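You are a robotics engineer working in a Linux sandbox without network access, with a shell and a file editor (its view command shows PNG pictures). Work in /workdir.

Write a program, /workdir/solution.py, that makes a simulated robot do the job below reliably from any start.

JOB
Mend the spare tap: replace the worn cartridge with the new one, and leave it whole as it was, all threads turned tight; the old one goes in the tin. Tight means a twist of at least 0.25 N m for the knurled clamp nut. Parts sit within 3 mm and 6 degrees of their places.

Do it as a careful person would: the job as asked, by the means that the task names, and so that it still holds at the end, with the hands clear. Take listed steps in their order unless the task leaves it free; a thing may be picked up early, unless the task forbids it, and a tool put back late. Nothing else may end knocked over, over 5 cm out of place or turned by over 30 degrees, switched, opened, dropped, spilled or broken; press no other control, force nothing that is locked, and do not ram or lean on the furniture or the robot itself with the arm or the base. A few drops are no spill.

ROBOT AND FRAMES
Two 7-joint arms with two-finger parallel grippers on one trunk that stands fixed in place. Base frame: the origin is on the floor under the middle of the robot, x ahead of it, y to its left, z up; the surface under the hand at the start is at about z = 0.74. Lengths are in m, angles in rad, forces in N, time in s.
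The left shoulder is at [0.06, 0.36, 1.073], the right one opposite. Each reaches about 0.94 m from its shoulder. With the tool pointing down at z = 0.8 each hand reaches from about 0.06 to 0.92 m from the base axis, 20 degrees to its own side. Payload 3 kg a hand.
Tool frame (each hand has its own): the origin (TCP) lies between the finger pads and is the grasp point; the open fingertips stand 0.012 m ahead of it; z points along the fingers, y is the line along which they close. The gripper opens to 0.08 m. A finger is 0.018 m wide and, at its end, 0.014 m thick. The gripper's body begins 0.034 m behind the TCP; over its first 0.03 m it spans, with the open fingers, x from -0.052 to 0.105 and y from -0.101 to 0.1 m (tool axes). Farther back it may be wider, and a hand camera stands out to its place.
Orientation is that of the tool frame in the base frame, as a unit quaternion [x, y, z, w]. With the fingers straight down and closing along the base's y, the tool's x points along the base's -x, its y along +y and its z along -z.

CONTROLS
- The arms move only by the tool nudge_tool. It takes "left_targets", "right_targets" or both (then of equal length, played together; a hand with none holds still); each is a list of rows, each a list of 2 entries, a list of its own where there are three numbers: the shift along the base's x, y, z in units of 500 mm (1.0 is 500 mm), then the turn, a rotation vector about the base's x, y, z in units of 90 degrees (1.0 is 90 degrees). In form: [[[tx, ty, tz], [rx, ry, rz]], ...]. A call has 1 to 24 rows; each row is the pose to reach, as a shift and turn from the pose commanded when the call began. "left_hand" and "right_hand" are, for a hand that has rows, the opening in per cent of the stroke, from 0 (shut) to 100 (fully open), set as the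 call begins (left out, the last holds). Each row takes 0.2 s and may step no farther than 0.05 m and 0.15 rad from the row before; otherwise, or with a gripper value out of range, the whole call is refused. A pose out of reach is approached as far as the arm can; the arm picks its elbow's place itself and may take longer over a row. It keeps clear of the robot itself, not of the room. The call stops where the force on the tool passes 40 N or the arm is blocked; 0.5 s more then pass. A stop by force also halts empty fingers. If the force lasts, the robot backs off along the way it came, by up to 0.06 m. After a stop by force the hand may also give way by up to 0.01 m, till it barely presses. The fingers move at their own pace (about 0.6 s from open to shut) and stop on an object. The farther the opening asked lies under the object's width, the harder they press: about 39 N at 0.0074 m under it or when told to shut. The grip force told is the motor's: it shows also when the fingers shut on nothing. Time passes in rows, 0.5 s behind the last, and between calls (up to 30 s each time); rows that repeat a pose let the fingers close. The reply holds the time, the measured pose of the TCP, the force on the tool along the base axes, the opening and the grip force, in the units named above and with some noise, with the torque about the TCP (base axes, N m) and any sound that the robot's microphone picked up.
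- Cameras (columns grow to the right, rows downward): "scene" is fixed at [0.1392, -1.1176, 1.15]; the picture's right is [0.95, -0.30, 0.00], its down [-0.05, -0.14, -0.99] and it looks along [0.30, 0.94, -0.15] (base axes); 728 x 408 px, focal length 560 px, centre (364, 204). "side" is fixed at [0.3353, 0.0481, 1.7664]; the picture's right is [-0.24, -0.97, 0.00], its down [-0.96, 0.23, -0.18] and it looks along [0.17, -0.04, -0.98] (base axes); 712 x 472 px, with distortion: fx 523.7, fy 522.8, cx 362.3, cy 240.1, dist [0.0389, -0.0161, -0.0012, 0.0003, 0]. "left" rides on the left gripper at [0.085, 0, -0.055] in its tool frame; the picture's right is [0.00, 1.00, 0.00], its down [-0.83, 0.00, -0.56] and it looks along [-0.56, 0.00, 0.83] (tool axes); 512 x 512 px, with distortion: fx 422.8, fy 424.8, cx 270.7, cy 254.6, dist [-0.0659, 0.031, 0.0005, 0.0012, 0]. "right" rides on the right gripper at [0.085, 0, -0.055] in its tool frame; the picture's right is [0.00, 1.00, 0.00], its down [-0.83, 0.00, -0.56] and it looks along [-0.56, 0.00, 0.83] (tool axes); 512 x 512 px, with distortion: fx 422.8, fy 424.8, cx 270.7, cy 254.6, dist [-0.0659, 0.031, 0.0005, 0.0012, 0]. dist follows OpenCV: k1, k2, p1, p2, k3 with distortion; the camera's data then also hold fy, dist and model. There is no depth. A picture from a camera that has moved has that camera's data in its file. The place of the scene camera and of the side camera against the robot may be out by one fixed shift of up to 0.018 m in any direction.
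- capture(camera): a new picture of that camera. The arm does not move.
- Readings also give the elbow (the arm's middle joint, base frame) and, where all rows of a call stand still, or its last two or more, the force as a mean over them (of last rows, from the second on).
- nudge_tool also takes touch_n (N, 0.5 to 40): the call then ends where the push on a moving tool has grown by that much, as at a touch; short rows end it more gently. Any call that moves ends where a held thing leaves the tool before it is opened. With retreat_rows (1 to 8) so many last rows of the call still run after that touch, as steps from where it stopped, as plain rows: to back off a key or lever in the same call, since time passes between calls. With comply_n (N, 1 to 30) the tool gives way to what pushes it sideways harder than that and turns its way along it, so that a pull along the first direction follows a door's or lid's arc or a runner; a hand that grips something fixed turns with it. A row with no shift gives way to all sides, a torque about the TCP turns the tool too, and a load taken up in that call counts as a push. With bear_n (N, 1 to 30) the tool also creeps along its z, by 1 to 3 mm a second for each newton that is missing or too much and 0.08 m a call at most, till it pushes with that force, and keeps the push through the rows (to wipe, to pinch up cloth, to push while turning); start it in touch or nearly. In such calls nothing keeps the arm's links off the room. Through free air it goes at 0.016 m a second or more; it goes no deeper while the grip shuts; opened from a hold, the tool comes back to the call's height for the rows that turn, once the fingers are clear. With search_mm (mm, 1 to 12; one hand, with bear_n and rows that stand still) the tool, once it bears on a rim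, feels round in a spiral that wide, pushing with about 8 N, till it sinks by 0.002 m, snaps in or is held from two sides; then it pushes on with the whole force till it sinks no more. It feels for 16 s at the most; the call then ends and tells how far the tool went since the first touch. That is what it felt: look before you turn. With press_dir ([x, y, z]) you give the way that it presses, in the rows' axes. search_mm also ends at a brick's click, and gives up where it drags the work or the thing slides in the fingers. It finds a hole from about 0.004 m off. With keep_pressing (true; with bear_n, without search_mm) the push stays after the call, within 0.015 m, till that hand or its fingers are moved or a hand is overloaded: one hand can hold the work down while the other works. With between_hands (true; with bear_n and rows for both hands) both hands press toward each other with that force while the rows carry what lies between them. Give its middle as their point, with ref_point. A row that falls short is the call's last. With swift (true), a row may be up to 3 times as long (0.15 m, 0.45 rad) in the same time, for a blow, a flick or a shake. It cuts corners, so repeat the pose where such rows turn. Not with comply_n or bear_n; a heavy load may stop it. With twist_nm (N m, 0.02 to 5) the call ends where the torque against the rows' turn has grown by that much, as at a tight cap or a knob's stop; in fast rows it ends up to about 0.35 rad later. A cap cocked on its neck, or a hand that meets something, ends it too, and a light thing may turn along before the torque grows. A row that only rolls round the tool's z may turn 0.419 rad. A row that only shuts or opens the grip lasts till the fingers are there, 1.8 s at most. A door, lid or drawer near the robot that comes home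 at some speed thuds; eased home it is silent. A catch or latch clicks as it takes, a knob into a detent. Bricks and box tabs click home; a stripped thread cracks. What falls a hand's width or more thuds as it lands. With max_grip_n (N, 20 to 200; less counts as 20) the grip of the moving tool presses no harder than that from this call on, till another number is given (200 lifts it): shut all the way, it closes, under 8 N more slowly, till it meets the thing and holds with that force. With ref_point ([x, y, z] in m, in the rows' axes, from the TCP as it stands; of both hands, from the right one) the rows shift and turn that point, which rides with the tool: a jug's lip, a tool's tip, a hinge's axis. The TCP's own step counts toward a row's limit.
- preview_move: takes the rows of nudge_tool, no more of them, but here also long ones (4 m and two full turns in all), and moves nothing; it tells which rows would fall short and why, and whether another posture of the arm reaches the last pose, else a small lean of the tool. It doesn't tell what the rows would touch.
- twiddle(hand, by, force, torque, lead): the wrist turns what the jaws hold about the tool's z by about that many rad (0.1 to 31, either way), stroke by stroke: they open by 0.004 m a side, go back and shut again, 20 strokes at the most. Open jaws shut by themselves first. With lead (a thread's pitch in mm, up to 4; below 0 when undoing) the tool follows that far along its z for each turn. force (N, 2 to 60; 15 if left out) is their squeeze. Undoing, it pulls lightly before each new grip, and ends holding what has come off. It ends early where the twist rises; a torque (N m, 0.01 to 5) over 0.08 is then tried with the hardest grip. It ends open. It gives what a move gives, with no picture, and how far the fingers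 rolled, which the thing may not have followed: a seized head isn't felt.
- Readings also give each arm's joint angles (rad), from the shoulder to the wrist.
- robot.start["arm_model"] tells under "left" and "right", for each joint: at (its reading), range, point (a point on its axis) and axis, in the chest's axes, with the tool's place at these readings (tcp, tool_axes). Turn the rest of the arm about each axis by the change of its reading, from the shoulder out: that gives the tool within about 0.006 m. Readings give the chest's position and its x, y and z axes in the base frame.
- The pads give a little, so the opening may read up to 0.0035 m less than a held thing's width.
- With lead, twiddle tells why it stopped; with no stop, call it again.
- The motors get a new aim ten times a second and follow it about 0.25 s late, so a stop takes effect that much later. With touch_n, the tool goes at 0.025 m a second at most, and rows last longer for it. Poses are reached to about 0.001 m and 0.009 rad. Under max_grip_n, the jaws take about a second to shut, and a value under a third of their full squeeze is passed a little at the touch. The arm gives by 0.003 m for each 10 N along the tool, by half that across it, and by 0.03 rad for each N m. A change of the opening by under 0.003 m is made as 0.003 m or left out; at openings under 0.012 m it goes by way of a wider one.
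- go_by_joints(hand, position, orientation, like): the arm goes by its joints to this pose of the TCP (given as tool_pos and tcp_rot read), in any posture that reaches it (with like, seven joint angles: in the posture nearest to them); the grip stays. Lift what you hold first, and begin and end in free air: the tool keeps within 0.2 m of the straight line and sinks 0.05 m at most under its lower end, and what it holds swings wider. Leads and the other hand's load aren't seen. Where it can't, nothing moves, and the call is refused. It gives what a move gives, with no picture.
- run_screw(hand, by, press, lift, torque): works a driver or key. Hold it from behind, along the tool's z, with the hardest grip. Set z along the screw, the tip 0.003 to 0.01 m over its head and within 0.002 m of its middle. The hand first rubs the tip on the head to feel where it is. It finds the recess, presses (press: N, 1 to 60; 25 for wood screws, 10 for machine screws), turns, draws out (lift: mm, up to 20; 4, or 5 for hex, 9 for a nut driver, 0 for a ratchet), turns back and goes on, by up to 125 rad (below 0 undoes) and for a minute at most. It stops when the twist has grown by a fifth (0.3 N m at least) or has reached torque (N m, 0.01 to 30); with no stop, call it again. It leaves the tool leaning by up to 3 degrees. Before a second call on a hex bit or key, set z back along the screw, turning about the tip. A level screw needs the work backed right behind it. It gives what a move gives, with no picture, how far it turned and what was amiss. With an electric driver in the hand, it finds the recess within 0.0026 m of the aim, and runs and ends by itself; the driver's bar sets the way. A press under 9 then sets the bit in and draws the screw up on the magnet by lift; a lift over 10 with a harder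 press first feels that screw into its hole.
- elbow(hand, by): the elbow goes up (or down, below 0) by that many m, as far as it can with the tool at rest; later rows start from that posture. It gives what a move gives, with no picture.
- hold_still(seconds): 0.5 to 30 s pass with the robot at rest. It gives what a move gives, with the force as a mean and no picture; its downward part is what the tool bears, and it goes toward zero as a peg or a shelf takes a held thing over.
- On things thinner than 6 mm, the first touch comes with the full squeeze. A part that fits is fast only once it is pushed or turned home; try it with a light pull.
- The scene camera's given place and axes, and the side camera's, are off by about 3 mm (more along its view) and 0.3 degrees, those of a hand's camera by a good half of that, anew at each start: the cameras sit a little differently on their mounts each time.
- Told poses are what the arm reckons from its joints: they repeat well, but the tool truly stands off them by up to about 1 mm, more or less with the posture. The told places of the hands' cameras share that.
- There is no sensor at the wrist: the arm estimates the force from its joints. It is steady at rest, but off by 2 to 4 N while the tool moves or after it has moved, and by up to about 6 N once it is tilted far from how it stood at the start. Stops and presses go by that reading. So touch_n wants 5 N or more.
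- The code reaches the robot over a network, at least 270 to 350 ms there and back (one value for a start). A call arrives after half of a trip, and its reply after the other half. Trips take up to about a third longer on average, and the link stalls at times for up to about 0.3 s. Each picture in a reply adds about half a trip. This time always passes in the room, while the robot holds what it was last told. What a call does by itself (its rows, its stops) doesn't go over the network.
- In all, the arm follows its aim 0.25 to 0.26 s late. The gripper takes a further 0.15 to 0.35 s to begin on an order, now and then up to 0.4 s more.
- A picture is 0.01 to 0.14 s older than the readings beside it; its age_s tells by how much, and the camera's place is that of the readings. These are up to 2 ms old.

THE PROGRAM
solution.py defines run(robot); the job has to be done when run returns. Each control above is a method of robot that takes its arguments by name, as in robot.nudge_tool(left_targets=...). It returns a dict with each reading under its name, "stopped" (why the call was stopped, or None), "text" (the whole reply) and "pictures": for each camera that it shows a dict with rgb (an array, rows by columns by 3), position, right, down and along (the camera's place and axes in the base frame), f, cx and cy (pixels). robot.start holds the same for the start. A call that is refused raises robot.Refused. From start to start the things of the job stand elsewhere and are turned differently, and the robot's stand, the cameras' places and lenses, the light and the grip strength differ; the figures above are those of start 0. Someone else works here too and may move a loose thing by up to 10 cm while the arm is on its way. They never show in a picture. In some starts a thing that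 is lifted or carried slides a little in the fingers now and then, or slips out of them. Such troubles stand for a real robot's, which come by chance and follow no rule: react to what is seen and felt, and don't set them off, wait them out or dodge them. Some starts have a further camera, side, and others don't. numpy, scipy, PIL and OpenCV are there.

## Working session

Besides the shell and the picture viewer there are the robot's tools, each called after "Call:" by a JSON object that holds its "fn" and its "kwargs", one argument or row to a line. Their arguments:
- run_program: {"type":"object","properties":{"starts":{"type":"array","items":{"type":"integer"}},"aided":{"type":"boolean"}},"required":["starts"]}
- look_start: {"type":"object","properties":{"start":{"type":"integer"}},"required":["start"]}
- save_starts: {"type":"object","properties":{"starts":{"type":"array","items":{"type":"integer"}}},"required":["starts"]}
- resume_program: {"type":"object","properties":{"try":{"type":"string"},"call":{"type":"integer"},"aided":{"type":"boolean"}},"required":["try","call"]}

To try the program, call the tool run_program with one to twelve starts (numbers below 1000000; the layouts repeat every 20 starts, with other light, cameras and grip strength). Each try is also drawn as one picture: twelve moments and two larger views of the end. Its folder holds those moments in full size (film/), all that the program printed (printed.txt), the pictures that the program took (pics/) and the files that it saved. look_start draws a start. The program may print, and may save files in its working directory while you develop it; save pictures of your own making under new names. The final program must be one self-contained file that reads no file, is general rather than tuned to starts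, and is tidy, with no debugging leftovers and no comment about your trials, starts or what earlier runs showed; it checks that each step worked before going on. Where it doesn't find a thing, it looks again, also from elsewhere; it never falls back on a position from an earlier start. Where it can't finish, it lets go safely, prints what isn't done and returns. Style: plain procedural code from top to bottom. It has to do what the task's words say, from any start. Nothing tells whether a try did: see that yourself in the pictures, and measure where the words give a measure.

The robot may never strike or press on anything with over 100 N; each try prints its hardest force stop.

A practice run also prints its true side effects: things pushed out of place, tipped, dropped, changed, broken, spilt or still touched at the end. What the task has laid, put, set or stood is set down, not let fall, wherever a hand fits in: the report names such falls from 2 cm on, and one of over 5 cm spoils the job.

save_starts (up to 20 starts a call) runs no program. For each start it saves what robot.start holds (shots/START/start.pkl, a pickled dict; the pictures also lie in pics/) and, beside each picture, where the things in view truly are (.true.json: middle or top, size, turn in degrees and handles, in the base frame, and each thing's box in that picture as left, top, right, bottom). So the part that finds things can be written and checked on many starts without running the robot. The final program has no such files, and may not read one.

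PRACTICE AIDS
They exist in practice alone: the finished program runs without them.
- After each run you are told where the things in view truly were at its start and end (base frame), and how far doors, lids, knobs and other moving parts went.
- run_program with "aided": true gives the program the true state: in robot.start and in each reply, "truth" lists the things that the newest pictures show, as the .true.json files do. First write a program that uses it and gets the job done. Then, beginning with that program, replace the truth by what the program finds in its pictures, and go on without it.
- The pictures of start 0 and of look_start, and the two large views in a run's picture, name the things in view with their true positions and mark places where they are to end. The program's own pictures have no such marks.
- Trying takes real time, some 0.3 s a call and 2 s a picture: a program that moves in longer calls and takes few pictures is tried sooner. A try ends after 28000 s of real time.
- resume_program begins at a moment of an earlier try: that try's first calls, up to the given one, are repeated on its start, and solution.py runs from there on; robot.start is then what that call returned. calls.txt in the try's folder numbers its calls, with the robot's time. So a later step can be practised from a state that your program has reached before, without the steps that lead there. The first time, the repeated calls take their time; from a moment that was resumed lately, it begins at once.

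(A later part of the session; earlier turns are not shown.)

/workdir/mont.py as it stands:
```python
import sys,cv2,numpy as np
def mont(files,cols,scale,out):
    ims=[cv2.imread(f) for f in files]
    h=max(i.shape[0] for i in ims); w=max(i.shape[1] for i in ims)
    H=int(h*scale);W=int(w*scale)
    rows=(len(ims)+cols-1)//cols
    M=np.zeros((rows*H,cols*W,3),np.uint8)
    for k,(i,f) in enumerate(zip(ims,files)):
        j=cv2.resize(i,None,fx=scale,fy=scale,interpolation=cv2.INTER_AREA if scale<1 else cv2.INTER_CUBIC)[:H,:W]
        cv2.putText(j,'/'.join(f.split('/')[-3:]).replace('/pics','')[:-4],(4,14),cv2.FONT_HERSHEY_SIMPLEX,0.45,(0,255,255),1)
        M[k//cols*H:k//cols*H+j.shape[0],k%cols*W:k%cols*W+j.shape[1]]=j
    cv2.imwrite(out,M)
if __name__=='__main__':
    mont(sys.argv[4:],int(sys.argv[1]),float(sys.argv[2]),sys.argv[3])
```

Call:
{"fn": "resume_program", "kwargs": {
  "try": "007_start0",
  "call": 133,
  "aided": true
}}

```text
start 0: the program ran to its end; ended at 266 s after 16 calls; force stops 0; side effects: st cartridge is still touched; picture: runs/010_start0/film.png
truly, at the start (base frame, m): new cartridge middle [0.429, -0.037, 0.776], turned -151.0 degrees; dome cover middle [0.533, -0.05, 0.842], turned -90.0 degrees; spare tap lever middle [0.5, -0.05, 0.876], turned -90.0 degrees; scrap tray top [0.642, 0.069, 0.744], turned -91.0 degrees; swivel spout middle [0.48, 0.232, 0.825], turned -90.0 degrees; filter housing middle [0.623, 0.24, 0.798], turned -90.0 degrees; filter housing middle [0.623, 0.33, 0.798], turned -90.0 degrees; spout holder middle [0.498, 0.232, 0.751], turned -90.0 degrees; filter housing middle [0.623, 0.42, 0.798], turned -90.0 degrees; brown pizza box lid flap middle [0.685, -0.381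, 0.741], turned to 0.0 degrees (shut 90.0, open 0.0); leaflet middle [0.851, -0.04, 0.873], turned -89.0 degrees; centring ring middle [0.383, 0.244, 0.746], turned -90.0 degrees; tin middle [0.642, 0.069, 0.753], turned -91.0 degrees; centring ring middle [0.383, 0.322, 0.746], turned -90.0 degrees
truly, at the end (base frame, m): new cartridge middle [0.532, -0.05, 0.883], turned -151.0 degrees; knurled clamp nut middle [0.48, -0.24, 0.753], turned 153.0 degrees; dome cover middle [0.56, -0.179, 0.759], turned -90.0 degrees; spare tap lever middle [0.417, -0.169, 0.753], turned -91.0 degrees; worn cartridge middle [0.64, 0.069, 0.78], turned -91.0 degrees; scrap tray top [0.642, 0.069, 0.744], turned -91.0 degrees; tin middle [0.642, 0.069, 0.753], turned -91.0 degrees; swivel spout middle [0.48, 0.232, 0.825], turned -90.0 degrees; filter housing middle [0.623, 0.24, 0.798], turned -90.0 degrees; leaflet middle [0.851, -0.04, 0.873], turned -89.0 degrees; spout holder middle [0.498, 0.232, 0.751], turned -90.0 degrees; centring ring middle [0.383, 0.244, 0.746], turned -90.0 degrees; filter housing middle [0.623, 0.33, 0.798], turned -90.0 degrees; brown pizza box lid flap middle [0.685, -0.381, 0.741], turned to 0.0 degrees (shut 90.0, open 0.0); filter housing middle [0.623, 0.42, 0.798], turned -90.0 degrees; centring ring middle [0.383, 0.322, 0.746], turned -90.0 degrees
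truly, parts that move: brown pizza box lid flap turns from 90 (shut) to 0 (open) degrees: 0 at the start, 0 to 0 on the way, 0 at the end; brown pizza box left lid wing turns from 90 (shut) to 0 (open) degrees: 0 at the start, 0 to 0 on the way, 0 at the end; brown pizza box lid turns from 90 (shut) to 0 (open) degrees: 0 at the start, 0 to 0 on the way, 0 at the end; brown pizza box right lid wing turns from 90 (shut) to 0 (open) degrees: 0 at the start, 0 to 0 on the way, 0 at the end
0.0497  0.8695] err [1.5 0.3 1.5] [ 0.1 -0.3  0.2] F [4.7, -1.5, 3.2] T [0.14, 0.44, 0.06] w 0.0092 g 39.4 j7 0.991
above (0, -0.002) t=249.5 [ 0.5326 -0.0518  0.9113] err [-0.4  0.2 -0.4] [ 0.1 -0.2  0.2] F [-0.7, 0.4, -2.8] T [-0.11, -0.12, 0.06] w 0.0092 g 38.8 j7 0.93
   down t=253.6 [ 0.5331 -0.0511  0.8696] err [0. 0. 0.] [ 0.2 -0.2  0.2] F [1.4, 0.7, 1.7] T [0.1, 0.35, 0.07] w 0.0092 g 39.3 j7 0.986
      stopped in row 15 (right hand): the force on the tool changed by as much as was asked; the commanded pose now lies on the row's line, as far along as the tool got
above (0.003, 0) t=255.6 [ 0.5362 -0.0509  0.9117] err [ 0.2 -0.9  0. ] [ 0.1 -0.3  0.2] F [1.7, 0.1, -1.4] T [0.02, 0.18, -0.03] w 0.0092 g 38.8 j7 0.92
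   down t=257.5 [ 0.5355 -0.0501  0.9023] err [0. 0. 0.] [ 0.1 -0.1  0.2] F [-1.3, -1.1, 0.5] T [0.14, 0.28, 0.0] w 0.0092 g 38.9 j7 0.93
      stopped in row 6 (right hand): the force on the tool changed by as much as was asked; the commanded pose now lies on the row's line, as far along as the tool got
above (0, 0.003) t=258.9 [ 0.5339 -0.0479  0.9114] err [ 0.9 -0.9 -0.3] [-0.  -0.5  0.2] F [1.1, -0.2, -0.1] T [-0.01, 0.14, -0.05] w 0.0092 g 39.3 j7 0.929
   down t=260.9 [ 0.5337 -0.0488  0.9009] err [0. 0. 0.] [-0.3 -0.3  0.2] F [1.1, -2.2, 0.3] T [-0.14, 0.41, -0.08] w 0.0092 g 38.9 j7 0.941
      stopped in row 6 (right hand): the force on the tool changed by as much as was asked; the commanded pose now lies on the row's line, as far along as the tool got
above (-0.004, 0) t=262.3 [ 0.5283 -0.0485  0.9117] err [-0.7  1.5  0. ] [ 0.3 -0.6  0.2] F [1.6, -1.5, -1.3] T [0.18, 0.31, -0.13] w 0.0092 g 38.8 j7 0.923
   down t=264.2 [ 0.5291 -0.0482  0.9034] err [0. 0. 0.] [ 0.3 -0.6  0.2] F [1.1, -1.0, -0.6] T [0.21, 0.14, -0.07] w 0.0092 g 38.6 j7 0.934
      stopped in row 5 (right hand): the force on the tool changed by as much as was asked; the commanded pose now lies on the row's line, as far along as the tool got
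move t=265.4 [ 0.5327 -0.0507  0.9121] err [-0.3 -0.7  0.4] [ 0.3 -0.7  0.2] F [1.0, 0.1, -2.0] T [-0.06, 0.36, -0.04] w 0.0092 g 38.7 j7 0.915
   truth new cartridge [0.532, -0.05, 0.883] yaw -151.0 tilt 0 [0.847, 0.919]
   truth knurled clamp nut [0.48, -0.24, 0.753] yaw 153.0 tilt 0 [0.74, 0.765]
   truth dome cover [0.56, -0.179, 0.759] yaw -90.0 tilt 0 [0.74, 0.777]
   truth spare tap lever [0.417, -0.169, 0.753] yaw -91.0 tilt 0 [0.74, 0.766]
   truth worn cartridge [0.64, 0.069, 0.78] yaw -91.0 tilt 0 [0.744, 0.816]
```

Call:
{"fn": "resume_program", "kwargs": {
  "try": "009_start0",
  "call": 241,
  "aided": true
}}

```text
start 0: the program ran to its end; ended at 439 s after 16 calls; force stops 0; side effects: st lever is still touched; picture: runs/011_start0/film.png
truly, at the start (base frame, m): new cartridge middle [0.429, -0.037, 0.776], turned -151.0 degrees; dome cover middle [0.533, -0.05, 0.842], turned -90.0 degrees; spare tap lever middle [0.5, -0.05, 0.876], turned -90.0 degrees; scrap tray top [0.642, 0.069, 0.744], turned -91.0 degrees; swivel spout middle [0.48, 0.232, 0.825], turned -90.0 degrees; filter housing middle [0.623, 0.24, 0.798], turned -90.0 degrees; filter housing middle [0.623, 0.33, 0.798], turned -90.0 degrees; spout holder middle [0.498, 0.232, 0.751], turned -90.0 degrees; filter housing middle [0.623, 0.42, 0.798], turned -90.0 degrees; brown pizza box lid flap middle [0.685, -0.381, 0.741], turned to 0.0 degrees (shut 90.0, open 0.0); leaflet middle [0.851, -0.04, 0.873], turned -89.0 degrees; centring ring middle [0.383, 0.244, 0.746], turned -90.0 degrees; tin middle [0.642, 0.069, 0.753], turned -91.0 degrees; centring ring middle [0.383, 0.322, 0.746], turned -90.0 degrees
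truly, at the end (base frame, m): new cartridge middle [0.533, -0.05, 0.841], turned -151.0 degrees; knurled clamp nut middle [0.533, -0.05, 0.839], turned -62.0 degrees; dome cover middle [0.533, -0.05, 0.842], turned -90.0 degrees; spare tap lever middle [0.499, -0.05, 0.897], turned -90.0 degrees; worn cartridge middle [0.64, 0.069, 0.78], turned -91.0 degrees; scrap tray top [0.642, 0.069, 0.744], turned -91.0 degrees; tin middle [0.642, 0.069, 0.753], turned -91.0 degrees; swivel spout middle [0.48, 0.232, 0.825], turned -90.0 degrees; filter housing middle [0.623, 0.24, 0.798], turned -90.0 degrees; leaflet middle [0.851, -0.04, 0.873], turned -89.0 degrees; spout holder middle [0.498, 0.232, 0.751], turned -90.0 degrees; centring ring middle [0.383, 0.244, 0.746], turned -90.0 degrees; filter housing middle [0.623, 0.33, 0.798], turned -90.0 degrees; brown pizza box lid flap middle [0.685, -0.381, 0.741], turned to 0.0 degrees (shut 90.0, open 0.0); filter housing middle [0.623, 0.42, 0.798], turned -90.0 degrees; centring ring middle [0.383, 0.322, 0.746], turned -90.0 degrees
truly, parts that move: brown pizza box lid flap turns from 90 (shut) to 0 (open) degrees: 0 at the start, 0 to 0 on the way, 0 at the end; brown pizza box left lid wing turns from 90 (shut) to 0 (open) degrees: 0 at the start, 0 to 0 on the way, 0 at the end; brown pizza box lid turns from 90 (shut) to 0 (open) degrees: 0 at the start, 0 to 0 on the way, 0 at the end; brown pizza box right lid wing turns from 90 (shut) to 0 (open) degrees: 0 at the start, 0 to 0 on the way, 0 at the end
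the tool changed by as much as was asked; the commanded pose now lies on the row's line, as far along as the tool got
above (0, -0.002) t=425.2 [ 0.5319 -0.0522  0.9006] err [-1.1 -0.2  0.7] [-0.   0.3 -0.3] F [0.7, -1.1, -2.4] T [0.08, 0.08, -0.03] w 0.0357 g 39.0 j7 0.951
   down t=427.8 [ 0.5327 -0.0507  0.8805] err [0. 0. 0.] [ 0.1  0.2 -0.3] F [3.5, 2.0, -1.0] T [0.09, 0.29, 0.06] w 0.0357 g 39.4 j7 0.977
      stopped in row 8 (right hand): the force on the tool changed by as much as was asked; the commanded pose now lies on the row's line, as far along as the tool got
above (0.003, 0) t=429.2 [ 0.5346 -0.0517  0.899 ] err [-1.4 -1.7 -0.9] [ 0.2  0.2 -0.2] F [1.6, -1.9, -2.4] T [0.25, 0.23, -0.09] w 0.0357 g 38.8 j7 0.944
   down t=431.1 [ 0.5348 -0.051   0.8916] err [0. 0. 0.] [ 0.2  0.2 -0.2] F [1.5, -1.4, -0.2] T [0.23, 0.32, 0.13] w 0.0357 g 38.9 j7 0.953
      stopped in row 5 (right hand): the force on the tool changed by as much as was asked; the commanded pose now lies on the row's line, as far along as the tool got
above (0, 0.003) t=432.3 [ 0.5335 -0.0473  0.8994] err [ 0.5 -0.3 -0.5] [ 0.2  0.1 -0.2] F [0.7, -1.5, -3.7] T [0.15, 0.29, 0.07] w 0.0357 g 38.7 j7 0.949
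   down t=433.9 [ 0.5337 -0.0484  0.8916] err [0. 0. 0.] [ 0.2  0.2 -0.2] F [2.0, -1.3, -0.3] T [0.04, 0.45, 0.08] w 0.0357 g 39.1 j7 0.956
      stopped in row 5 (right hand): the force on the tool changed by as much as was asked; the commanded pose now lies on the row's line, as far along as the tool got
above (-0.004, 0) t=435.2 [ 0.5285 -0.0488  0.9001] err [-0.5  1.2  0.2] [ 0.3  0.  -0.1] F [0.5, 0.2, -1.3] T [0.08, 0.11, 0.04] w 0.0357 g 38.9 j7 0.946
   down t=436.8 [ 0.5289 -0.049   0.8928] err [0. 0. 0.] [ 0.3  0.  -0.1] F [0.3, -1.8, 0.4] T [0.28, 0.15, 0.29] w 0.0357 g 39.1 j7 0.956
      stopped in row 4 (right hand): the force on the tool changed by as much as was asked; the commanded pose now lies on the row's line, as far along as the tool got
move t=438.0 [ 0.5324 -0.0501  0.9   ] err [-0.6 -0.1  0.1] [ 0.3  0.  -0.1] F [0.8, -0.8, -0.7] T [0.15, 0.09, 0.14] w 0.0357 g 38.7 j7 0.939
   truth new cartridge [0.533, -0.05, 0.841] yaw -151.0 tilt 0 [0.805, 0.877]
   truth knurled clamp nut [0.533, -0.05, 0.839] yaw -62.0 tilt 0 [0.827, 0.852]
   truth dome cover [0.533, -0.05, 0.842] yaw -90.0 tilt 0 [0.823, 0.86]
   truth spare tap lever [0.499, -0.05, 0.897] yaw -90.0 tilt 0 [0.884, 0.91]
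   truth worn cartridge [0.64, 0.069, 0.78] yaw -91.0 tilt 0 [0.744, 0.816]
```

```bash
cd /workdir; for d in runs/010* runs/011*; do echo $d; grep -E "^(above|   down|   truth)" $d/printed.txt | sed 's/ T \[.*//' | cut -c1-130; done
```

```text
runs/010_start0
above (0.001, 0) t=234.2 [ 0.5348 -0.0496  0.9115] err [ 0.8  0.4 -0.2] [ 0.1 -0.3  0.2] F [0.3, -0.6, -1.5]
   down t=236.2 [ 0.5342 -0.0495  0.901 ] err [0. 0. 0.] [ 0.1 -0.3  0.2] F [0.5, -1.1, -0.8]
above (0, 0.001) t=237.6 [ 0.5332 -0.0496  0.9117] err [ 0.2 -0.6  0. ] [ 0.1 -0.3  0.2] F [0.9, 0.7, -1.1]
   down t=241.8 [ 0.5332 -0.0494  0.8695] err [0. 0. 0.] [ 0.1 -0.3  0.2] F [0.4, -1.3, -0.1]
above (-0.002, 0) t=243.8 [ 0.5306 -0.0499  0.9111] err [-0.4  0.1 -0.6] [ 0.1 -0.3  0.2] F [0.5, -0.5, -2.1]
   down t=247.5 [ 0.5325 -0.0497  0.8695] err [1.5 0.3 1.5] [ 0.1 -0.3  0.2] F [4.7, -1.5, 3.2]
above (0, -0.002) t=249.5 [ 0.5326 -0.0518  0.9113] err [-0.4  0.2 -0.4] [ 0.1 -0.2  0.2] F [-0.7, 0.4, -2.8]
   down t=253.6 [ 0.5331 -0.0511  0.8696] err [0. 0. 0.] [ 0.2 -0.2  0.2] F [1.4, 0.7, 1.7]
above (0.003, 0) t=255.6 [ 0.5362 -0.0509  0.9117] err [ 0.2 -0.9  0. ] [ 0.1 -0.3  0.2] F [1.7, 0.1, -1.4]
   down t=257.5 [ 0.5355 -0.0501  0.9023] err [0. 0. 0.] [ 0.1 -0.1  0.2] F [-1.3, -1.1, 0.5]
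above (0, 0.003) t=258.9 [ 0.5339 -0.0479  0.9114] err [ 0.9 -0.9 -0.3] [-0.  -0.5  0.2] F [1.1, -0.2, -0.1]
   down t=260.9 [ 0.5337 -0.0488  0.9009] err [0. 0. 0.] [-0.3 -0.3  0.2] F [1.1, -2.2, 0.3]
above (-0.004, 0) t=262.3 [ 0.5283 -0.0485  0.9117] err [-0.7  1.5  0. ] [ 0.3 -0.6  0.2] F [1.6, -1.5, -1.3]
   down t=264.2 [ 0.5291 -0.0482  0.9034] err [0. 0. 0.] [ 0.3 -0.6  0.2] F [1.1, -1.0, -0.6]
   truth new cartridge [0.532, -0.05, 0.883] yaw -151.0 tilt 0 [0.847, 0.919]
   truth knurled clamp nut [0.48, -0.24, 0.753] yaw 153.0 tilt 0 [0.74, 0.765]
   truth dome cover [0.56, -0.179, 0.759] yaw -90.0 tilt 0 [0.74, 0.777]
   truth spare tap lever [0.417, -0.169, 0.753] yaw -91.0 tilt 0 [0.74, 0.766]
   truth worn cartridge [0.64, 0.069, 0.78] yaw -91.0 tilt 0 [0.744, 0.816]
runs/011_start0
above (0.001, 0) t=415.6 [ 0.5339 -0.05    0.9002] err [-0.1  0.   0.3] [ 0.2  0.2 -0.2] F [0.6, -1.5, -2.6]
   down t=417.4 [ 0.5336 -0.0493  0.8905] err [0. 0. 0.] [ 0.1  0.2 -0.2] F [0.0, -0.4, 0.2]
above (0, 0.001) t=418.6 [ 0.5335 -0.0491  0.8998] err [ 0.5 -0.1 -0.1] [ 0.2  0.1 -0.2] F [1.9, 0.6, -3.2]
   down t=420.5 [ 0.533  -0.0494  0.8905] err [0. 0. 0.] [ 0.1  0.2 -0.2] F [1.7, -0.8, 0.5]
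above (-0.002, 0) t=421.7 [ 0.5315 -0.0499  0.8994] err [ 0.5  0.1 -0.5] [ 0.3 -0.   0.3] F [1.4, -0.5, -0.4]
   down t=423.8 [ 0.5324 -0.05    0.8899] err [0. 0. 0.] [ 0.3 -0.2  0.3] F [1.6, 0.8, -2.5]
above (0, -0.002) t=425.2 [ 0.5319 -0.0522  0.9006] err [-1.1 -0.2  0.7] [-0.   0.3 -0.3] F [0.7, -1.1, -2.4]
   down t=427.8 [ 0.5327 -0.0507  0.8805] err [0. 0. 0.] [ 0.1  0.2 -0.3] F [3.5, 2.0, -1.0]
above (0.003, 0) t=429.2 [ 0.5346 -0.0517  0.899 ] err [-1.4 -1.7 -0.9] [ 0.2  0.2 -0.2] F [1.6, -1.9, -2.4]
   down t=431.1 [ 0.5348 -0.051   0.8916] err [0. 0. 0.] [ 0.2  0.2 -0.2] F [1.5, -1.4, -0.2]
above (0, 0.003) t=432.3 [ 0.5335 -0.0473  0.8994] err [ 0.5 -0.3 -0.5] [ 0.2  0.1 -0.2] F [0.7, -1.5, -3.7]
   down t=433.9 [ 0.5337 -0.0484  0.8916] err [0. 0. 0.] [ 0.2  0.2 -0.2] F [2.0, -1.3, -0.3]
above (-0.004, 0) t=435.2 [ 0.5285 -0.0488  0.9001] err [-0.5  1.2  0.2] [ 0.3  0.  -0.1] F [0.5, 0.2, -1.3]
   down t=436.8 [ 0.5289 -0.049   0.8928] err [0. 0. 0.] [ 0.3  0.  -0.1] F [0.3, -1.8, 0.4]
   truth new cartridge [0.533, -0.05, 0.841] yaw -151.0 tilt 0 [0.805, 0.877]
   truth knurled clamp nut [0.533, -0.05, 0.839] yaw -62.0 tilt 0 [0.827, 0.852]
   truth dome cover [0.533, -0.05, 0.842] yaw -90.0 tilt 0 [0.823, 0.86]
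   truth spare tap lever [0.499, -0.05, 0.897] yaw -90.0 tilt 0 [0.884, 0.91]
   truth worn cartridge [0.64, 0.069, 0.78] yaw -91.0 tilt 0 [0.744, 0.816]
```

```bash
cd /workdir; cat > dev/aided1.py <<'E'
import numpy as np, cv2, pickle
from scipy.spatial.transform import Rotation as Rot
np.set_printoptions(suppress=True)
UP = np.array([0, 0, 1.0])
DOWN = Rot.from_quat([0, 1, 0, 0])
SIDE = {'left': -1, 'right': 1}
TABLE = 0.74
S = {'aim': {}, 'yaw': {}, 'pitch': {}, 'n': 0, 'truth': {}, 'log': []}
NAMES = {'lever': 'spare tap lever', 'dome': 'dome cover', 'nut': 'knurled clamp nut', 'worn': 'worn cartridge', 'new': 'new cartridge', 'tin': 'tin'}
PART = {'lever': dict(r=0.018, h=0.026, seat=0.123, grip=0.015, w=0.036), 'dome': dict(r=0.0285, h=0.037, seat=0.083, grip=0.025, w=0.057),
        'nut': dict(r=0.0245, h=0.025, seat=0.087, grip=0.020, w=0.049), 'worn': dict(r=0.0175, h=0.072, seat=0.065, grip=0.066, w=0.0095),
        'new': dict(r=0.0175, h=0.072, seat=0.065, grip=0.066, w=0.0095)}
class Stop(Exception): pass

def pose(hand):
    r = S['r']
    return np.array(r[hand + '_tool_pos']), Rot.from_quat(r[hand + '_tcp_rot'])

def facing(yaw, pitch=0.0):
    return Rot.from_euler('yz', [-pitch, yaw]) * DOWN

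def show(tag, hand):
    r = S['r']; p, q = pose(hand)
    e = (q * DOWN.inv()).as_euler('xyz', degrees=True)
    print(tag, hand[0], 't=%.1f' % r['time_s'], np.round(p, 4), 'err', np.round(1000 * (p - S['aim'][hand][0]), 1), np.round(e, 1), 'F', r[hand + '_force'], 'Tz', r[hand + '_ft_torque'][2], 'w', r[hand + '_grip_width'], 'g', r[hand + '_grasp_force'], 'j7', r[hand + '_joint angles'][6])
    extra = [l for l in r['text'].split('\n') if not l.startswith(('left_', 'right_', 'time_s', 'chest')) and 'joints allow' not in l and 'as was asked' not in l]
    if extra: print('   !!', ' | '.join(extra))

def play(hand, poses, opening=None, tag='', **opts):
    p0, r0 = S['aim'][hand]
    rows = [[((p - p0) / 0.5).tolist(), ((r * r0.inv()).as_rotvec() / (np.pi / 2)).tolist()] for p, r in poses]
    if opening is not None:
        opts[hand + '_hand'] = float(np.clip(opening / 0.08 * 100, 0, 100))
    S['r'] = S['robot'].nudge_tool(**{hand + '_targets': rows}, **opts)
    why = S['r']['stopped']
    p, r = pose(hand)
    if not why:
        S['aim'][hand] = poses[-1]
    elif "row's line" in why:
        d = poses[-1][0] - p0
        k = np.clip((p - p0) @ d / max(d @ d, 1e-12), 0, 1)
        S['aim'][hand] = (p0 + k * d, poses[int(k * (len(poses) - 1))][1])
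    else:
        S['aim'][hand] = (p, r)
    show(tag, hand)
    return why

def go(hand, to=None, yaw=None, pitch=None, step=0.04, turn=0.13, rest=0, opening=None, **opts):
    p0 = S['aim'][hand][0]; y0 = S['yaw'][hand]; t0 = S['pitch'][hand]
    to = p0 if to is None else np.array(to, float)
    yaw = y0 if yaw is None else yaw
    pitch = t0 if pitch is None else pitch
    n = max(1, int(np.ceil(max(np.linalg.norm(to - p0) / step, np.hypot(yaw - y0, pitch - t0) / turn))))
    ks = [min(1, (i + 1) / n) for i in range(n + rest)]
    for i in range(0, len(ks), 24):
        why = play(hand, [(p0 + k * (to - p0), facing(y0 + k * (yaw - y0), t0 + k * (pitch - t0))) for k in ks[i:i + 24]], opening, **opts)
        e = (S['aim'][hand][1] * DOWN.inv()).as_euler('xyz')
        near = y0 + np.mean(ks[i:i + 24]) * (yaw - y0)
        S['yaw'][hand] = near + (e[2] - near + np.pi) % (2 * np.pi) - np.pi
        S['pitch'][hand] = -e[1] if (pitch or t0) else 0.0
        if why: return why

def look(hand, tag):
    r = S['robot'].capture(camera=hand)
    for t in r['truth']: S['truth'][t['name']] = t
    pic = r['pictures'][hand]
    S['n'] += 1
    pickle.dump(dict(pic=pic, truth=r['truth'], hand=hand, tag=tag, pos=r[hand + '_tool_pos'], rot=r[hand + '_tcp_rot'], w=r[hand + '_grip_width']), open('v%03d_%s.pkl' % (S['n'], tag), 'wb'))
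    for t in r['truth']:
        old = S.setdefault('seen', {}).get(t['name'])
        if t['name'] in NAMES.values():
            if old and t['name'] != NAMES.get(S.get('held')) and np.linalg.norm(np.subtract(old['centre'], t['centre'])) > 0.006:
                print('   !! MOVED', t['name'], old['centre'], old['yaw'], '->', t['centre'], t['yaw'], t['tilt'])
            S['seen'][t['name']] = t

def true(name):
    t = S['truth'][NAMES[name]]
    p = np.array([*t['centre'][:2], t['foot_top_z'][0]]); yaw = np.radians(t['yaw'] + 90)
    if name == 'lever': p[:2] += 0.033 * np.array([np.cos(yaw), np.sin(yaw)])
    return p, yaw, t['tilt']

def inhand(hand, name):
    look(hand, 'held_' + name)
    p, yaw, tilt = true(name)
    d = S['aim'][hand][1].inv().apply(p - pose(hand)[0]) - [0, 0, PART[name]['grip']]
    print('   %s INHAND' % ('!!' if tilt > 1 or np.abs(d).max() > 0.002 else ''), name, np.round(d * 1000, 1), 'tilt', tilt, 'yaw', round(np.degrees(yaw - S['yaw'][hand])))
    return p

def obstacles(skip=None):
    T = S['tap']; o = [(T[0], T[1], 0.029, 0.89 if S['stage'] < 1 else 0.877), (T[0], T[1], 0.066, 0.752)]
    o += [(T[0] + d, T[1], 0.012, 0.825) for d in np.arange(0.03, 0.14, 0.01)]
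    o += [(T[0] - 0.053 + d, T[1] + 0.282, 0.012, 0.905) for d in (-0.03, 0, 0.03)] + [(T[0] + 0.09, T[1] + 0.29, 0.028, 0.857), (T[0] - 0.15, T[1] + 0.294, 0.025, 0.755)]
    for n in NAMES:
        if n == skip or NAMES[n] not in S['truth']: continue
        p, yaw, _ = true(n)
        if n == 'tin': o.append((p[0], p[1], 0.065, 0.766)); o.append((p[0], p[1], 0.02, 0.816 if skip != 'worn' else 0.766))
        elif np.linalg.norm(p[:2] - T[:2]) > 0.03:
            o.append((p[0], p[1], PART[n]['r'], TABLE + PART[n]['h']))
            if n == 'lever': o += [(p[0] - d * np.cos(yaw), p[1] - d * np.sin(yaw), 0.01, TABLE + 0.025) for d in (0.03, 0.055, 0.08)]
    return np.array(o)

def clearance(o, p, yaw, opening):
    d = (o[:, :2] - p[:2]) @ np.array([[np.cos(yaw), -np.sin(yaw)], [np.sin(yaw), np.cos(yaw)]])
    best = 1
    for x0, x1, y, z in [(-0.011, 0.011, opening / 2 + 0.026, -0.012), (-0.035, 0.035, 0.102, 0.034), (-0.107, 0.054, 0.03, 0.034)]:
        flat = np.hypot(np.maximum(0, np.maximum(x0 - d[:, 0], d[:, 0] - x1)), np.maximum(0, np.abs(d[:, 1]) - y)) - o[:, 2]
        best = min(best, np.maximum(flat, p[2] + z - o[:, 3]).min())
    return best

def azimuth(hand, p): return np.arctan2(p[1] + SIDE[hand] * 0.36, p[0] - 0.06)
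def reach(hand, p): return np.hypot(p[1] + SIDE[hand] * 0.36, p[0] - 0.06)
def yaws(hand, p): return azimuth(hand, p) + SIDE[hand] * np.radians(np.arange(-55, 181, 10))
def best_yaw(hand, p, opening, skip, only=None):
    o = obstacles(skip)
    c = [(min(clearance(o, p, y, opening), 0.025) - 0.002 * abs(y), y) for y in (yaws(hand, p) if only is None else only)]
    return max(c)

def away(hand):
    go(hand, [*S['aim'][hand][0][:2], max(S['aim'][hand][0][2], 1.02)], tag='up')
    go(hand, [0.36, -SIDE[hand] * 0.40, 1.08], 0, 0, tag='away')

def use(hand):
    if S.get('active') not in (None, hand): away(S['active'])
    S['active'] = hand

def held(hand, name):
    if S['r'][hand + '_grip_width'] < PART[name]['w'] - 0.005:
        print('   !! LOST', name)
        S['held'] = None
        S['robot'].hold_still(seconds=2)
        r = S['robot'].capture(camera='scene')
        print([t for t in r['truth'] if t['name'] == NAMES[name]])
        raise Stop('lost ' + name)

def carry(hand, name, to, yaw):
    z = max(0.915 + PART[name]['grip'], 0.93)
    go(hand, [*S['aim'][hand][0][:2], z], step=0.03, tag='lift'); held(hand, name)
    inhand(hand, name)
    go(hand, [*to[:2], z], yaw, step=0.03, tag='carry'); held(hand, name)

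def set_down(hand, name, at, yaw):
    carry(hand, name, at, yaw)
    inhand(hand, name)
    if name == 'worn':
        now = true('tin')[0]
        if np.linalg.norm(now[:2] - at[:2]) > 0.01:
            at = np.array([*now[:2], at[2]]); carry(hand, name, at, yaw)
    go(hand, at + UP * (PART[name]['grip'] + 0.015), step=0.03, tag='lower'); held(hand, name)
    go(hand, at + UP * (PART[name]['grip'] - 0.005), step=0.003, touch_n=7, tag='set')
    inhand(hand, name)
    go(hand, opening=PART[name]['w'] + 0.022, tag='open'); S['held'] = None
    go(hand, at + UP * 0.19, tag='leave')
    look(hand, 'laid_' + name)

def park(hand, name):
    T = S['tap']; o = obstacles(name); best = []
    for dx in np.arange(-0.19, 0.1, 0.01):
        for dy in np.arange(-0.2, 0.2, 0.01):
            p = T + [dx, dy, PART[name]['grip']]
            gap = (np.linalg.norm(o[:, :2] - p[:2], axis=1) - o[:, 2]).min() - PART[name]['r']
            if gap < 0.025 or reach(hand, p) > 0.7: continue
            ys = yaws(hand, p)[::2]
            if name == 'lever':
                ys = [y for y in ys if all((np.linalg.norm(o[:, :2] - p[:2] + d * np.array([np.cos(y), np.sin(y)]), axis=1) - o[:, 2]).min() > 0.03 for d in (0.04, 0.08))]
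                if not ys: continue
            c, y = best_yaw(hand, p, PART[name]['w'] + 0.022, name, ys)
            best.append((c - 0.05 * np.hypot(dx, dy), y, dx, dy))
    c, y, dx, dy = max(best)
    print('park', name, np.round([c, y, dx, dy], 3))
    set_down(hand, name, T + [dx, dy, 0], y)

def take_off(hand, name):
    T = S['tap']; P = PART[name]; at = T + UP * (P['seat'] + P['grip'])
    go(hand, T + UP * 0.19, 0.0, opening=P['w'] + 0.022, tag='over')
    look(hand, 'tap_' + name)
    go(hand, at, step=0.025, rest=1, tag='down')
    S['held'] = name
    if name == 'nut':
        y0 = azimuth(hand, T) + SIDE[hand] * np.radians(60) - 2.0
        for i in range(9):
            go(hand, yaw=y0, turn=0.38, tag='back')
            go(hand, opening=0, tag='shut')
            go(hand, S['aim'][hand][0] + UP * 0.00095, y0 + 4.0, turn=0.38, tag='undo')
            if i >= 3:
                p = S['aim'][hand][0]
                go(hand, p + UP * 0.004, step=0.002, rest=2, tag='pull')
                if pose(hand)[0][2] > p[2] + 0.0025: break
                go(hand, p, tag='ease')
            go(hand, opening=P['w'] + 0.012, tag='open')
    else:
        go(hand, opening=0, tag='shut')
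        inhand(hand, name)
    go(hand, S['aim'][hand][0] + UP * 0.04, step=0.005, tag='draw'); held(hand, name)

def pick(hand, name):
    P = PART[name]; opening = max(P['w'] + 0.022, 0.04)
    for i in range(5):
        p, pyaw, tilt = true(name)
        at = p + UP * P['grip']
        only = None
        if name == 'lever':
            only = [y for y in pyaw + np.pi * np.arange(-3, 4) if -1.05 < SIDE[hand] * (y - azimuth(hand, p)) < 3.2]
        c, y = best_yaw(hand, at, opening, name, only)
        print('pick', name, p, round(c, 3), round(y, 2))
        go(hand, [*S['aim'][hand][0][:2], max(0.94, S['aim'][hand][0][2])], tag='up')
        go(hand, [*p[:2], 0.94], y, opening=opening, tag='over')
        look(hand, 'high_' + name)
        if np.linalg.norm(true(name)[0] - p) > 0.004: continue
        go(hand, p + UP * (P['h'] + 0.03), step=0.03, tag='low')
        look(hand, 'low_' + name)
        if np.linalg.norm(true(name)[0] - p) > 0.004: continue
        go(hand, at, step=0.015, rest=1, tag='down')
        look(hand, 'at_' + name)
        if np.linalg.norm(true(name)[0] - p) > 0.004: continue
        go(hand, opening=0, tag='shut'); S['held'] = name
        held(hand, name)
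        return y - pyaw
    raise Stop('pick')

def put_on(hand, name, yaw):
    T = S['tap']; P = PART[name]; at = T + UP * (P['seat'] + P['grip'])
    carry(hand, name, T, yaw)
    top = TABLE + (0.098 if name == 'new' else 0.137)
    go(hand, [*T[:2], top + 0.008 + P['grip']], step=0.02, rest=1, tag='above'); held(hand, name)
    inhand(hand, name)
    for i in range(4):
        go(hand, [*S['aim'][hand][0][:2], at[2] - 0.003], step=0.004, touch_n=10, tag='onto')
        if pose(hand)[0][2] < at[2] + (0.007 if name == 'nut' else 0.003): break
        go(hand, pose(hand)[0] - UP * 0.004, step=0.002, rest=1, tag='coax')
    else: raise Stop('stuck ' + name)
    inhand(hand, name)
    if name in ('dome', 'lever'):
        go(hand, pose(hand)[0] - UP * 0.0105, step=0.002, rest=2, tag='press')
        go(hand, pose(hand)[0], tag='ease')
    if name == 'nut':
        go(hand, pose(hand)[0] - UP * 0.0015, tag='bear')
        for i in range(9):
            why = go(hand, S['aim'][hand][0] - UP * 0.00095, yaw - 4.0, turn=0.2, twist_nm=0.55, tag='screw')
            if why: break
            go(hand, opening=P['w'] + 0.012, tag='open')
            go(hand, yaw=yaw, turn=0.38, tag='back')
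            go(hand, opening=0, tag='shut')
        for i in range(2): go(hand, yaw=S['yaw'][hand] - 0.04, turn=0.02, rest=3, tag='tight')
    go(hand, opening=P['w'] + 0.022, tag='open'); S['held'] = None
    go(hand, T + UP * 0.2, tag='leave')
    look(hand, 'on_' + name)

def job():
    for h in SIDE:
        go(h, [0.40, -SIDE[h] * 0.19, 1.10], SIDE[h] * 0.6, tag='survey')
        look(h, 'survey')
    S['tap'] = T = np.array([*true('dome')[0][:2], TABLE]); S['stage'] = 0
    main = 'left' if T[1] > 0.025 else 'right'
    other = 'left' if main == 'right' else 'right'
    away(main)
    for h in (other, main):
        use(h)
        for k in ((-1, 1, 3) if h == other else (-1, 1, 3)):
            go(h, T + UP * 0.27, azimuth(h, T) + SIDE[h] * np.radians(5 + 57 * k), turn=0.13 if k < 0 else 0.38, rest=1, tag='cal')
            look(h, 'cal')
        go(h, yaw=0, turn=0.38, tag='back')
    for name in ('lever', 'dome', 'nut'):
        take_off(main, name); S['stage'] += 1
        park(main, name)
    tin = true('tin')[0]
    h = main if reach(main, tin) < 0.72 else other
    use(h); take_off(h, 'worn')
    tin = true('tin')[0] + UP * 0.004
    set_down(h, 'worn', tin, best_yaw(h, tin + UP * 0.066, 0.035, 'worn')[1])
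    h = main if reach(main, true('new')[0]) < 0.72 else other
    use(h); pick(h, 'new'); put_on(h, 'new', S['yaw'][h])
    use(main)
    pick(main, 'nut'); put_on(main, 'nut', azimuth(main, T) + SIDE[main] * np.radians(60) + 2.0)
    pick(main, 'dome'); put_on(main, 'dome', 0.0)
    d = pick(main, 'lever'); put_on(main, 'lever', 0.0 if np.cos(d) > 0 else SIDE[main] * np.pi)
    away(main)

def run(robot):
    S['robot'] = robot; S['r'] = robot.start
    for t in robot.start['truth']: S['truth'][t['name']] = t
    for h in SIDE:
        S['aim'][h] = pose(h); S['yaw'][h] = 0.0; S['pitch'][h] = 0.0
    try:
        job()
        print('DONE')
    except Stop as e:
        print('STOP', e)
    print('.' * 2000)
E
cp dev/aided1.py solution.py
```

```text
(no output)
```

Call:
{"fn": "run_program", "kwargs": {
  "starts": [1,2,3],
  "aided": true
}}

```text
start 1: the program crashed; ended at 3 s after 2 calls; force stops 0; side effects: none; picture: runs/012_start1/film.png
truly, at the start (base frame, m): new cartridge middle [0.664, 0.03, 0.776], turned 111.0 degrees; dome cover middle [0.583, -0.05, 0.842], turned -90.0 degrees; spare tap lever middle [0.55, -0.05, 0.876], turned -90.0 degrees; scrap tray top [0.514, 0.106, 0.744], turned -175.0 degrees; swivel spout middle [0.531, 0.232, 0.825], turned -90.0 degrees; filter housing middle [0.673, 0.24, 0.798], turned -90.0 degrees; centring ring middle [0.433, 0.244, 0.746], turned -90.0 degrees; spout holder middle [0.548, 0.232, 0.751], turned -90.0 degrees; tin middle [0.514, 0.106, 0.753], turned -175.0 degrees; filter housing middle [0.673, 0.33, 0.798], turned -90.0 degrees; centring ring middle [0.433, 0.322, 0.746], turned -90.0 degrees; brown pizza box lid flap middle [0.735, -0.381, 0.741], turned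 to 0.0 degrees (shut 90.0, open 0.0); brown pizza box left lid wing middle [0.628, -0.49, 0.741], turned to 0.0 degrees (shut 90.0, open 0.0); centring ring middle [0.433, 0.4, 0.746], turned -90.0 degrees; filter housing middle [0.673, 0.42, 0.798], turned -90.0 degrees
truly, at the end (base frame, m): new cartridge middle [0.664, 0.03, 0.776], turned 111.0 degrees; dome cover middle [0.583, -0.05, 0.842], turned -90.0 degrees; spare tap lever middle [0.55, -0.05, 0.876], turned -90.0 degrees; scrap tray top [0.514, 0.106, 0.744], turned -175.0 degrees; swivel spout middle [0.531, 0.232, 0.825], turned -90.0 degrees; centring ring middle [0.433, 0.244, 0.746], turned -90.0 degrees; centring ring middle [0.433, 0.322, 0.746], turned -90.0 degrees; tin middle [0.514, 0.106, 0.753], turned -175.0 degrees; spout holder middle [0.548, 0.232, 0.751], turned -90.0 degrees; filter housing middle [0.673, 0.24, 0.798], turned -90.0 degrees; centring ring middle [0.433, 0.4, 0.746], turned -90.0 degrees; brown pizza box lid flap middle [0.735, -0.381, 0.741], turned to 0.0 degrees (shut 90.0, open 0.0); brown pizza box left lid wing middle [0.628, -0.49, 0.741], turned to 0.0 degrees (shut 90.0, open 0.0); filter housing middle [0.673, 0.33, 0.798], turned -90.0 degrees
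truly, parts that move: brown pizza box lid flap turns from 90 (shut) to 0 (open) degrees: 0 at the start, 0 to 0 on the way, 0 at the end; brown pizza box left lid wing turns from 90 (shut) to 0 (open) degrees: 0 at the start, 0 to 0 on the way, 0 at the end
survey l t=1.9 [0.3999 0.1906 1.1004] err [-0.1  0.6  0.4] [  0.1  -0.1 -34.6] F [1.1, 0.0, -1.4] Tz 0.03 w 0.08 g 0.1 j7 -0.192
Traceback (most recent call last):
  File "solution.py", line 284, in run
    job()
    ~~~^^
  File "solution.py", line 251, in job
    look(h, 'survey')
    ~~~~^^^^^^^^^^^^^
  File "solution.py", line 68, in look
    pickle.dump(dict(pic=pic, truth=r['truth'], hand=hand, tag=tag, pos=r[hand + '_tool_pos'], rot=r[hand + '_tcp_rot'], w=r[hand + '_grip_width']), open('v%03d_%s.pkl' % (S['n'], tag), 'wb'))
                                                                        ~^^^^^^^^^^^^^^^^^^^^
KeyError: 'left_tool_pos'

start 2: the program crashed; ended at 2 s after 2 calls; force stops 0; side effects: none; picture: runs/012_start2/film.png
truly, at the start (base frame, m): new cartridge middle [0.535, 0.18, 0.776], turned 178.0 degrees; dome cover middle [0.483, 0.05, 0.842], turned -90.0 degrees; spare tap lever middle [0.45, 0.05, 0.876], turned -90.0 degrees; scrap tray top [0.548, -0.085, 0.744], turned -90.0 degrees; swivel spout middle [0.431, 0.332, 0.825], turned -90.0 degrees; filter housing middle [0.573, 0.34, 0.798], turned -90.0 degrees; filter housing middle [0.573, 0.43, 0.798], turned -90.0 degrees; spout holder middle [0.448, 0.332, 0.751], turned -90.0 degrees; tin middle [0.548, -0.085, 0.753], turned -90.0 degrees; brown pizza box lid flap middle [0.635, -0.281, 0.741], turned to 0.0 degrees (shut 90.0, open 0.0); centring ring middle [0.333, 0.344, 0.746],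 turned -90.0 degrees; brown pizza box left lid wing middle [0.528, -0.39, 0.741], turned to 0.0 degrees (shut 90.0, open 0.0); filter housing middle [0.573, 0.52, 0.798], turned -90.0 degrees; centring ring middle [0.333, 0.422, 0.746], turned -90.0 degrees; brown pizza box lid middle [0.635, -0.393, 0.741], turned to 0.0 degrees (shut 90.0, open 0.0); centring ring middle [0.333, 0.5, 0.746], turned -90.0 degrees
truly, at the end (base frame, m): new cartridge middle [0.535, 0.18, 0.776], turned 178.0 degrees; dome cover middle [0.483, 0.05, 0.842], turned -90.0 degrees; spare tap lever middle [0.45, 0.05, 0.876], turned -90.0 degrees; scrap tray top [0.548, -0.085, 0.744], turned -90.0 degrees; swivel spout middle [0.431, 0.332, 0.825], turned -90.0 degrees; tin middle [0.548, -0.085, 0.753], turned -90.0 degrees; brown pizza box lid flap middle [0.635, -0.281, 0.741], turned to 0.0 degrees (shut 90.0, open 0.0); filter housing middle [0.573, 0.34, 0.798], turned -90.0 degrees; brown pizza box left lid wing middle [0.528, -0.39, 0.741], turned to 0.0 degrees (shut 90.0, open 0.0); spout holder middle [0.448, 0.332, 0.751], turned -90.0 degrees; centring ring middle [0.333, 0.344, 0.746], turned -90.0 degrees; brown pizza box lid middle [0.635, -0.393, 0.741], turned to 0.0 degrees (shut 90.0, open 0.0); filter housing middle [0.573, 0.43, 0.798], turned -90.0 degrees; centring ring middle [0.333, 0.422, 0.746], turned -90.0 degrees; brown pizza box right lid wing middle [0.742, -0.39, 0.741], turned to 0.0 degrees (shut 90.0, open 0.0)
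truly, parts that move: brown pizza box lid flap turns from 90 (shut) to 0 (open) degrees: 0 at the start, 0 to 0 on the way, 0 at the end; brown pizza box left lid wing turns from 90 (shut) to 0 (open) degrees: 0 at the start, 0 to 0 on the way, 0 at the end; brown pizza box lid turns from 90 (shut) to 0 (open) degrees: 0 at the start, 0 to 0 on the way, 0 at the end; brown pizza box right lid wing turns from 90 (shut) to 0 (open) degrees: 0 at the start, 0 to 0 on the way, 0 at the end
survey l t=1.7 [0.4    0.1898 1.0995] err [ 0.  -0.2 -0.5] [  0.2   0.1 -34.4] F [0.9, -0.8, 0.0] Tz 0.1 w 0.0799 g 0.0 j7 -0.206
Traceback (most recent call last):
  File "solution.py", line 284, in run
    job()
    ~~~^^
  File "solution.py", line 251, in job
    look(h, 'survey')
    ~~~~^^^^^^^^^^^^^
  File "solution.py", line 68, in look
    pickle.dump(dict(pic=pic, truth=r['truth'], hand=hand, tag=tag, pos=r[hand + '_tool_pos'], rot=r[hand + '_tcp_rot'], w=r[hand + '_grip_width']), open('v%03d_%s.pkl' % (S['n'], tag), 'wb'))
                                                                        ~^^^^^^^^^^^^^^^^^^^^
KeyError: 'left_tool_pos'

start 3: the program crashed; ended at 3 s after 2 calls; force stops 0; side effects: none; picture: runs/012_start3/film.png
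truly, at the start (base frame, m): new cartridge middle [0.541, 0.123, 0.776], turned 71.0 degrees; dome cover middle [0.483, 0.0, 0.842], turned -90.0 degrees; spare tap lever middle [0.45, 0.0, 0.876], turned -90.0 degrees; scrap tray top [0.548, -0.135, 0.744], turned -90.0 degrees; filter housing middle [0.573, 0.29, 0.798], turned -90.0 degrees; filter housing middle [0.573, 0.38, 0.798], turned -90.0 degrees; swivel spout middle [0.431, 0.282, 0.825], turned -90.0 degrees; tin middle [0.548, -0.135, 0.753], turned -90.0 degrees; brown pizza box lid flap middle [0.635, -0.331, 0.741], turned to 0.0 degrees (shut 90.0, open 0.0); leaflet middle [0.792, -0.005, 0.873], turned -98.0 degrees; brown pizza box left lid wing middle [0.528, -0.44, 0.741], turned to 0.0 degrees (shut 90.0, open 0.0); leaflet middle [0.767, 0.51, 0.873], turned -90.0 degrees; brown pizza box lid middle [0.635, -0.443, 0.741], turned to 0.0 degrees (shut 90.0, open 0.0); brown pizza box right lid wing middle [0.742, -0.44, 0.741], turned to 0.0 degrees (shut 90.0, open 0.0)
truly, at the end (base frame, m): new cartridge middle [0.541, 0.123, 0.776], turned 71.0 degrees; dome cover middle [0.483, 0.0, 0.842], turned -90.0 degrees; spare tap lever middle [0.45, 0.0, 0.876], turned -90.0 degrees; scrap tray top [0.548, -0.135, 0.744], turned -90.0 degrees; swivel spout middle [0.431, 0.282, 0.825], turned -90.0 degrees; filter housing middle [0.573, 0.29, 0.798], turned -90.0 degrees; tin middle [0.548, -0.135, 0.753], turned -90.0 degrees; spout holder middle [0.448, 0.282, 0.751], turned -90.0 degrees; centring ring middle [0.333, 0.294, 0.746], turned -90.0 degrees; brown pizza box lid flap middle [0.635, -0.331, 0.741], turned to 0.0 degrees (shut 90.0, open 0.0); filter housing middle [0.573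, 0.38, 0.798], turned -90.0 degrees; brown pizza box left lid wing middle [0.528, -0.44, 0.741], turned to 0.0 degrees (shut 90.0, open 0.0); brown pizza box lid middle [0.635, -0.443, 0.741], turned to 0.0 degrees (shut 90.0, open 0.0); leaflet middle [0.792, -0.005, 0.873], turned -98.0 degrees; centring ring middle [0.333, 0.45, 0.746], turned -90.0 degrees
truly, parts that move: brown pizza box lid flap turns from 90 (shut) to 0 (open) degrees: 0 at the start, 0 to 0 on the way, 0 at the end; brown pizza box left lid wing turns from 90 (shut) to 0 (open) degrees: 0 at the start, 0 to 0 on the way, 0 at the end; brown pizza box lid turns from 90 (shut) to 0 (open) degrees: 0 at the start, 0 to 0 on the way, 0 at the end; brown pizza box right lid wing turns from 90 (shut) to 0 (open) degrees: 0 at the start, 0 to 0 on the way, 0 at the end
survey l t=2.1 [0.3996 0.1896 1.1003] err [-0.4 -0.4  0.3] [  0.    0.  -34.7] F [1.8, 2.4, -1.3] Tz -0.03 w 0.0799 g 0.1 j7 -0.216
Traceback (most recent call last):
  File "solution.py", line 284, in run
    job()
    ~~~^^
  File "solution.py", line 251, in job
    look(h, 'survey')
    ~~~~^^^^^^^^^^^^^
  File "solution.py", line 68, in look
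    pickle.dump(dict(pic=pic, truth=r['truth'], hand=hand, tag=tag, pos=r[hand + '_tool_pos'], rot=r[hand + '_tcp_rot'], w=r[hand + '_grip_width']), open('v%03d_%s.pkl' % (S['n'], tag), 'wb'))
                                                                        ~^^^^^^^^^^^^^^^^^^^^
KeyError: 'left_tool_pos'
```

```bash
cd /workdir; for d in runs/01[2-4]*; do echo $d; grep -E "(!!|STOP|DONE|^park|^pick|Error)" $d/printed.txt | cut -c1-220; done
```

```text
runs/012_start1
KeyError: 'left_tool_pos'
runs/012_start2
KeyError: 'left_tool_pos'
runs/012_start3
KeyError: 'left_tool_pos'
```

```bash
cd /workdir; sed -i "s/pos=r\[hand + '_tool_pos'\], rot=r\[hand + '_tcp_rot'\], w=r\[hand + '_grip_width'\]/pos=S['r'][hand + '_tool_pos'], rot=S['r'][hand + '_tcp_rot'], w=S['r'][hand + '_grip_width']/" dev/aided1.py; cp dev/aided1.py solution.py
```

```text
(no output)
```

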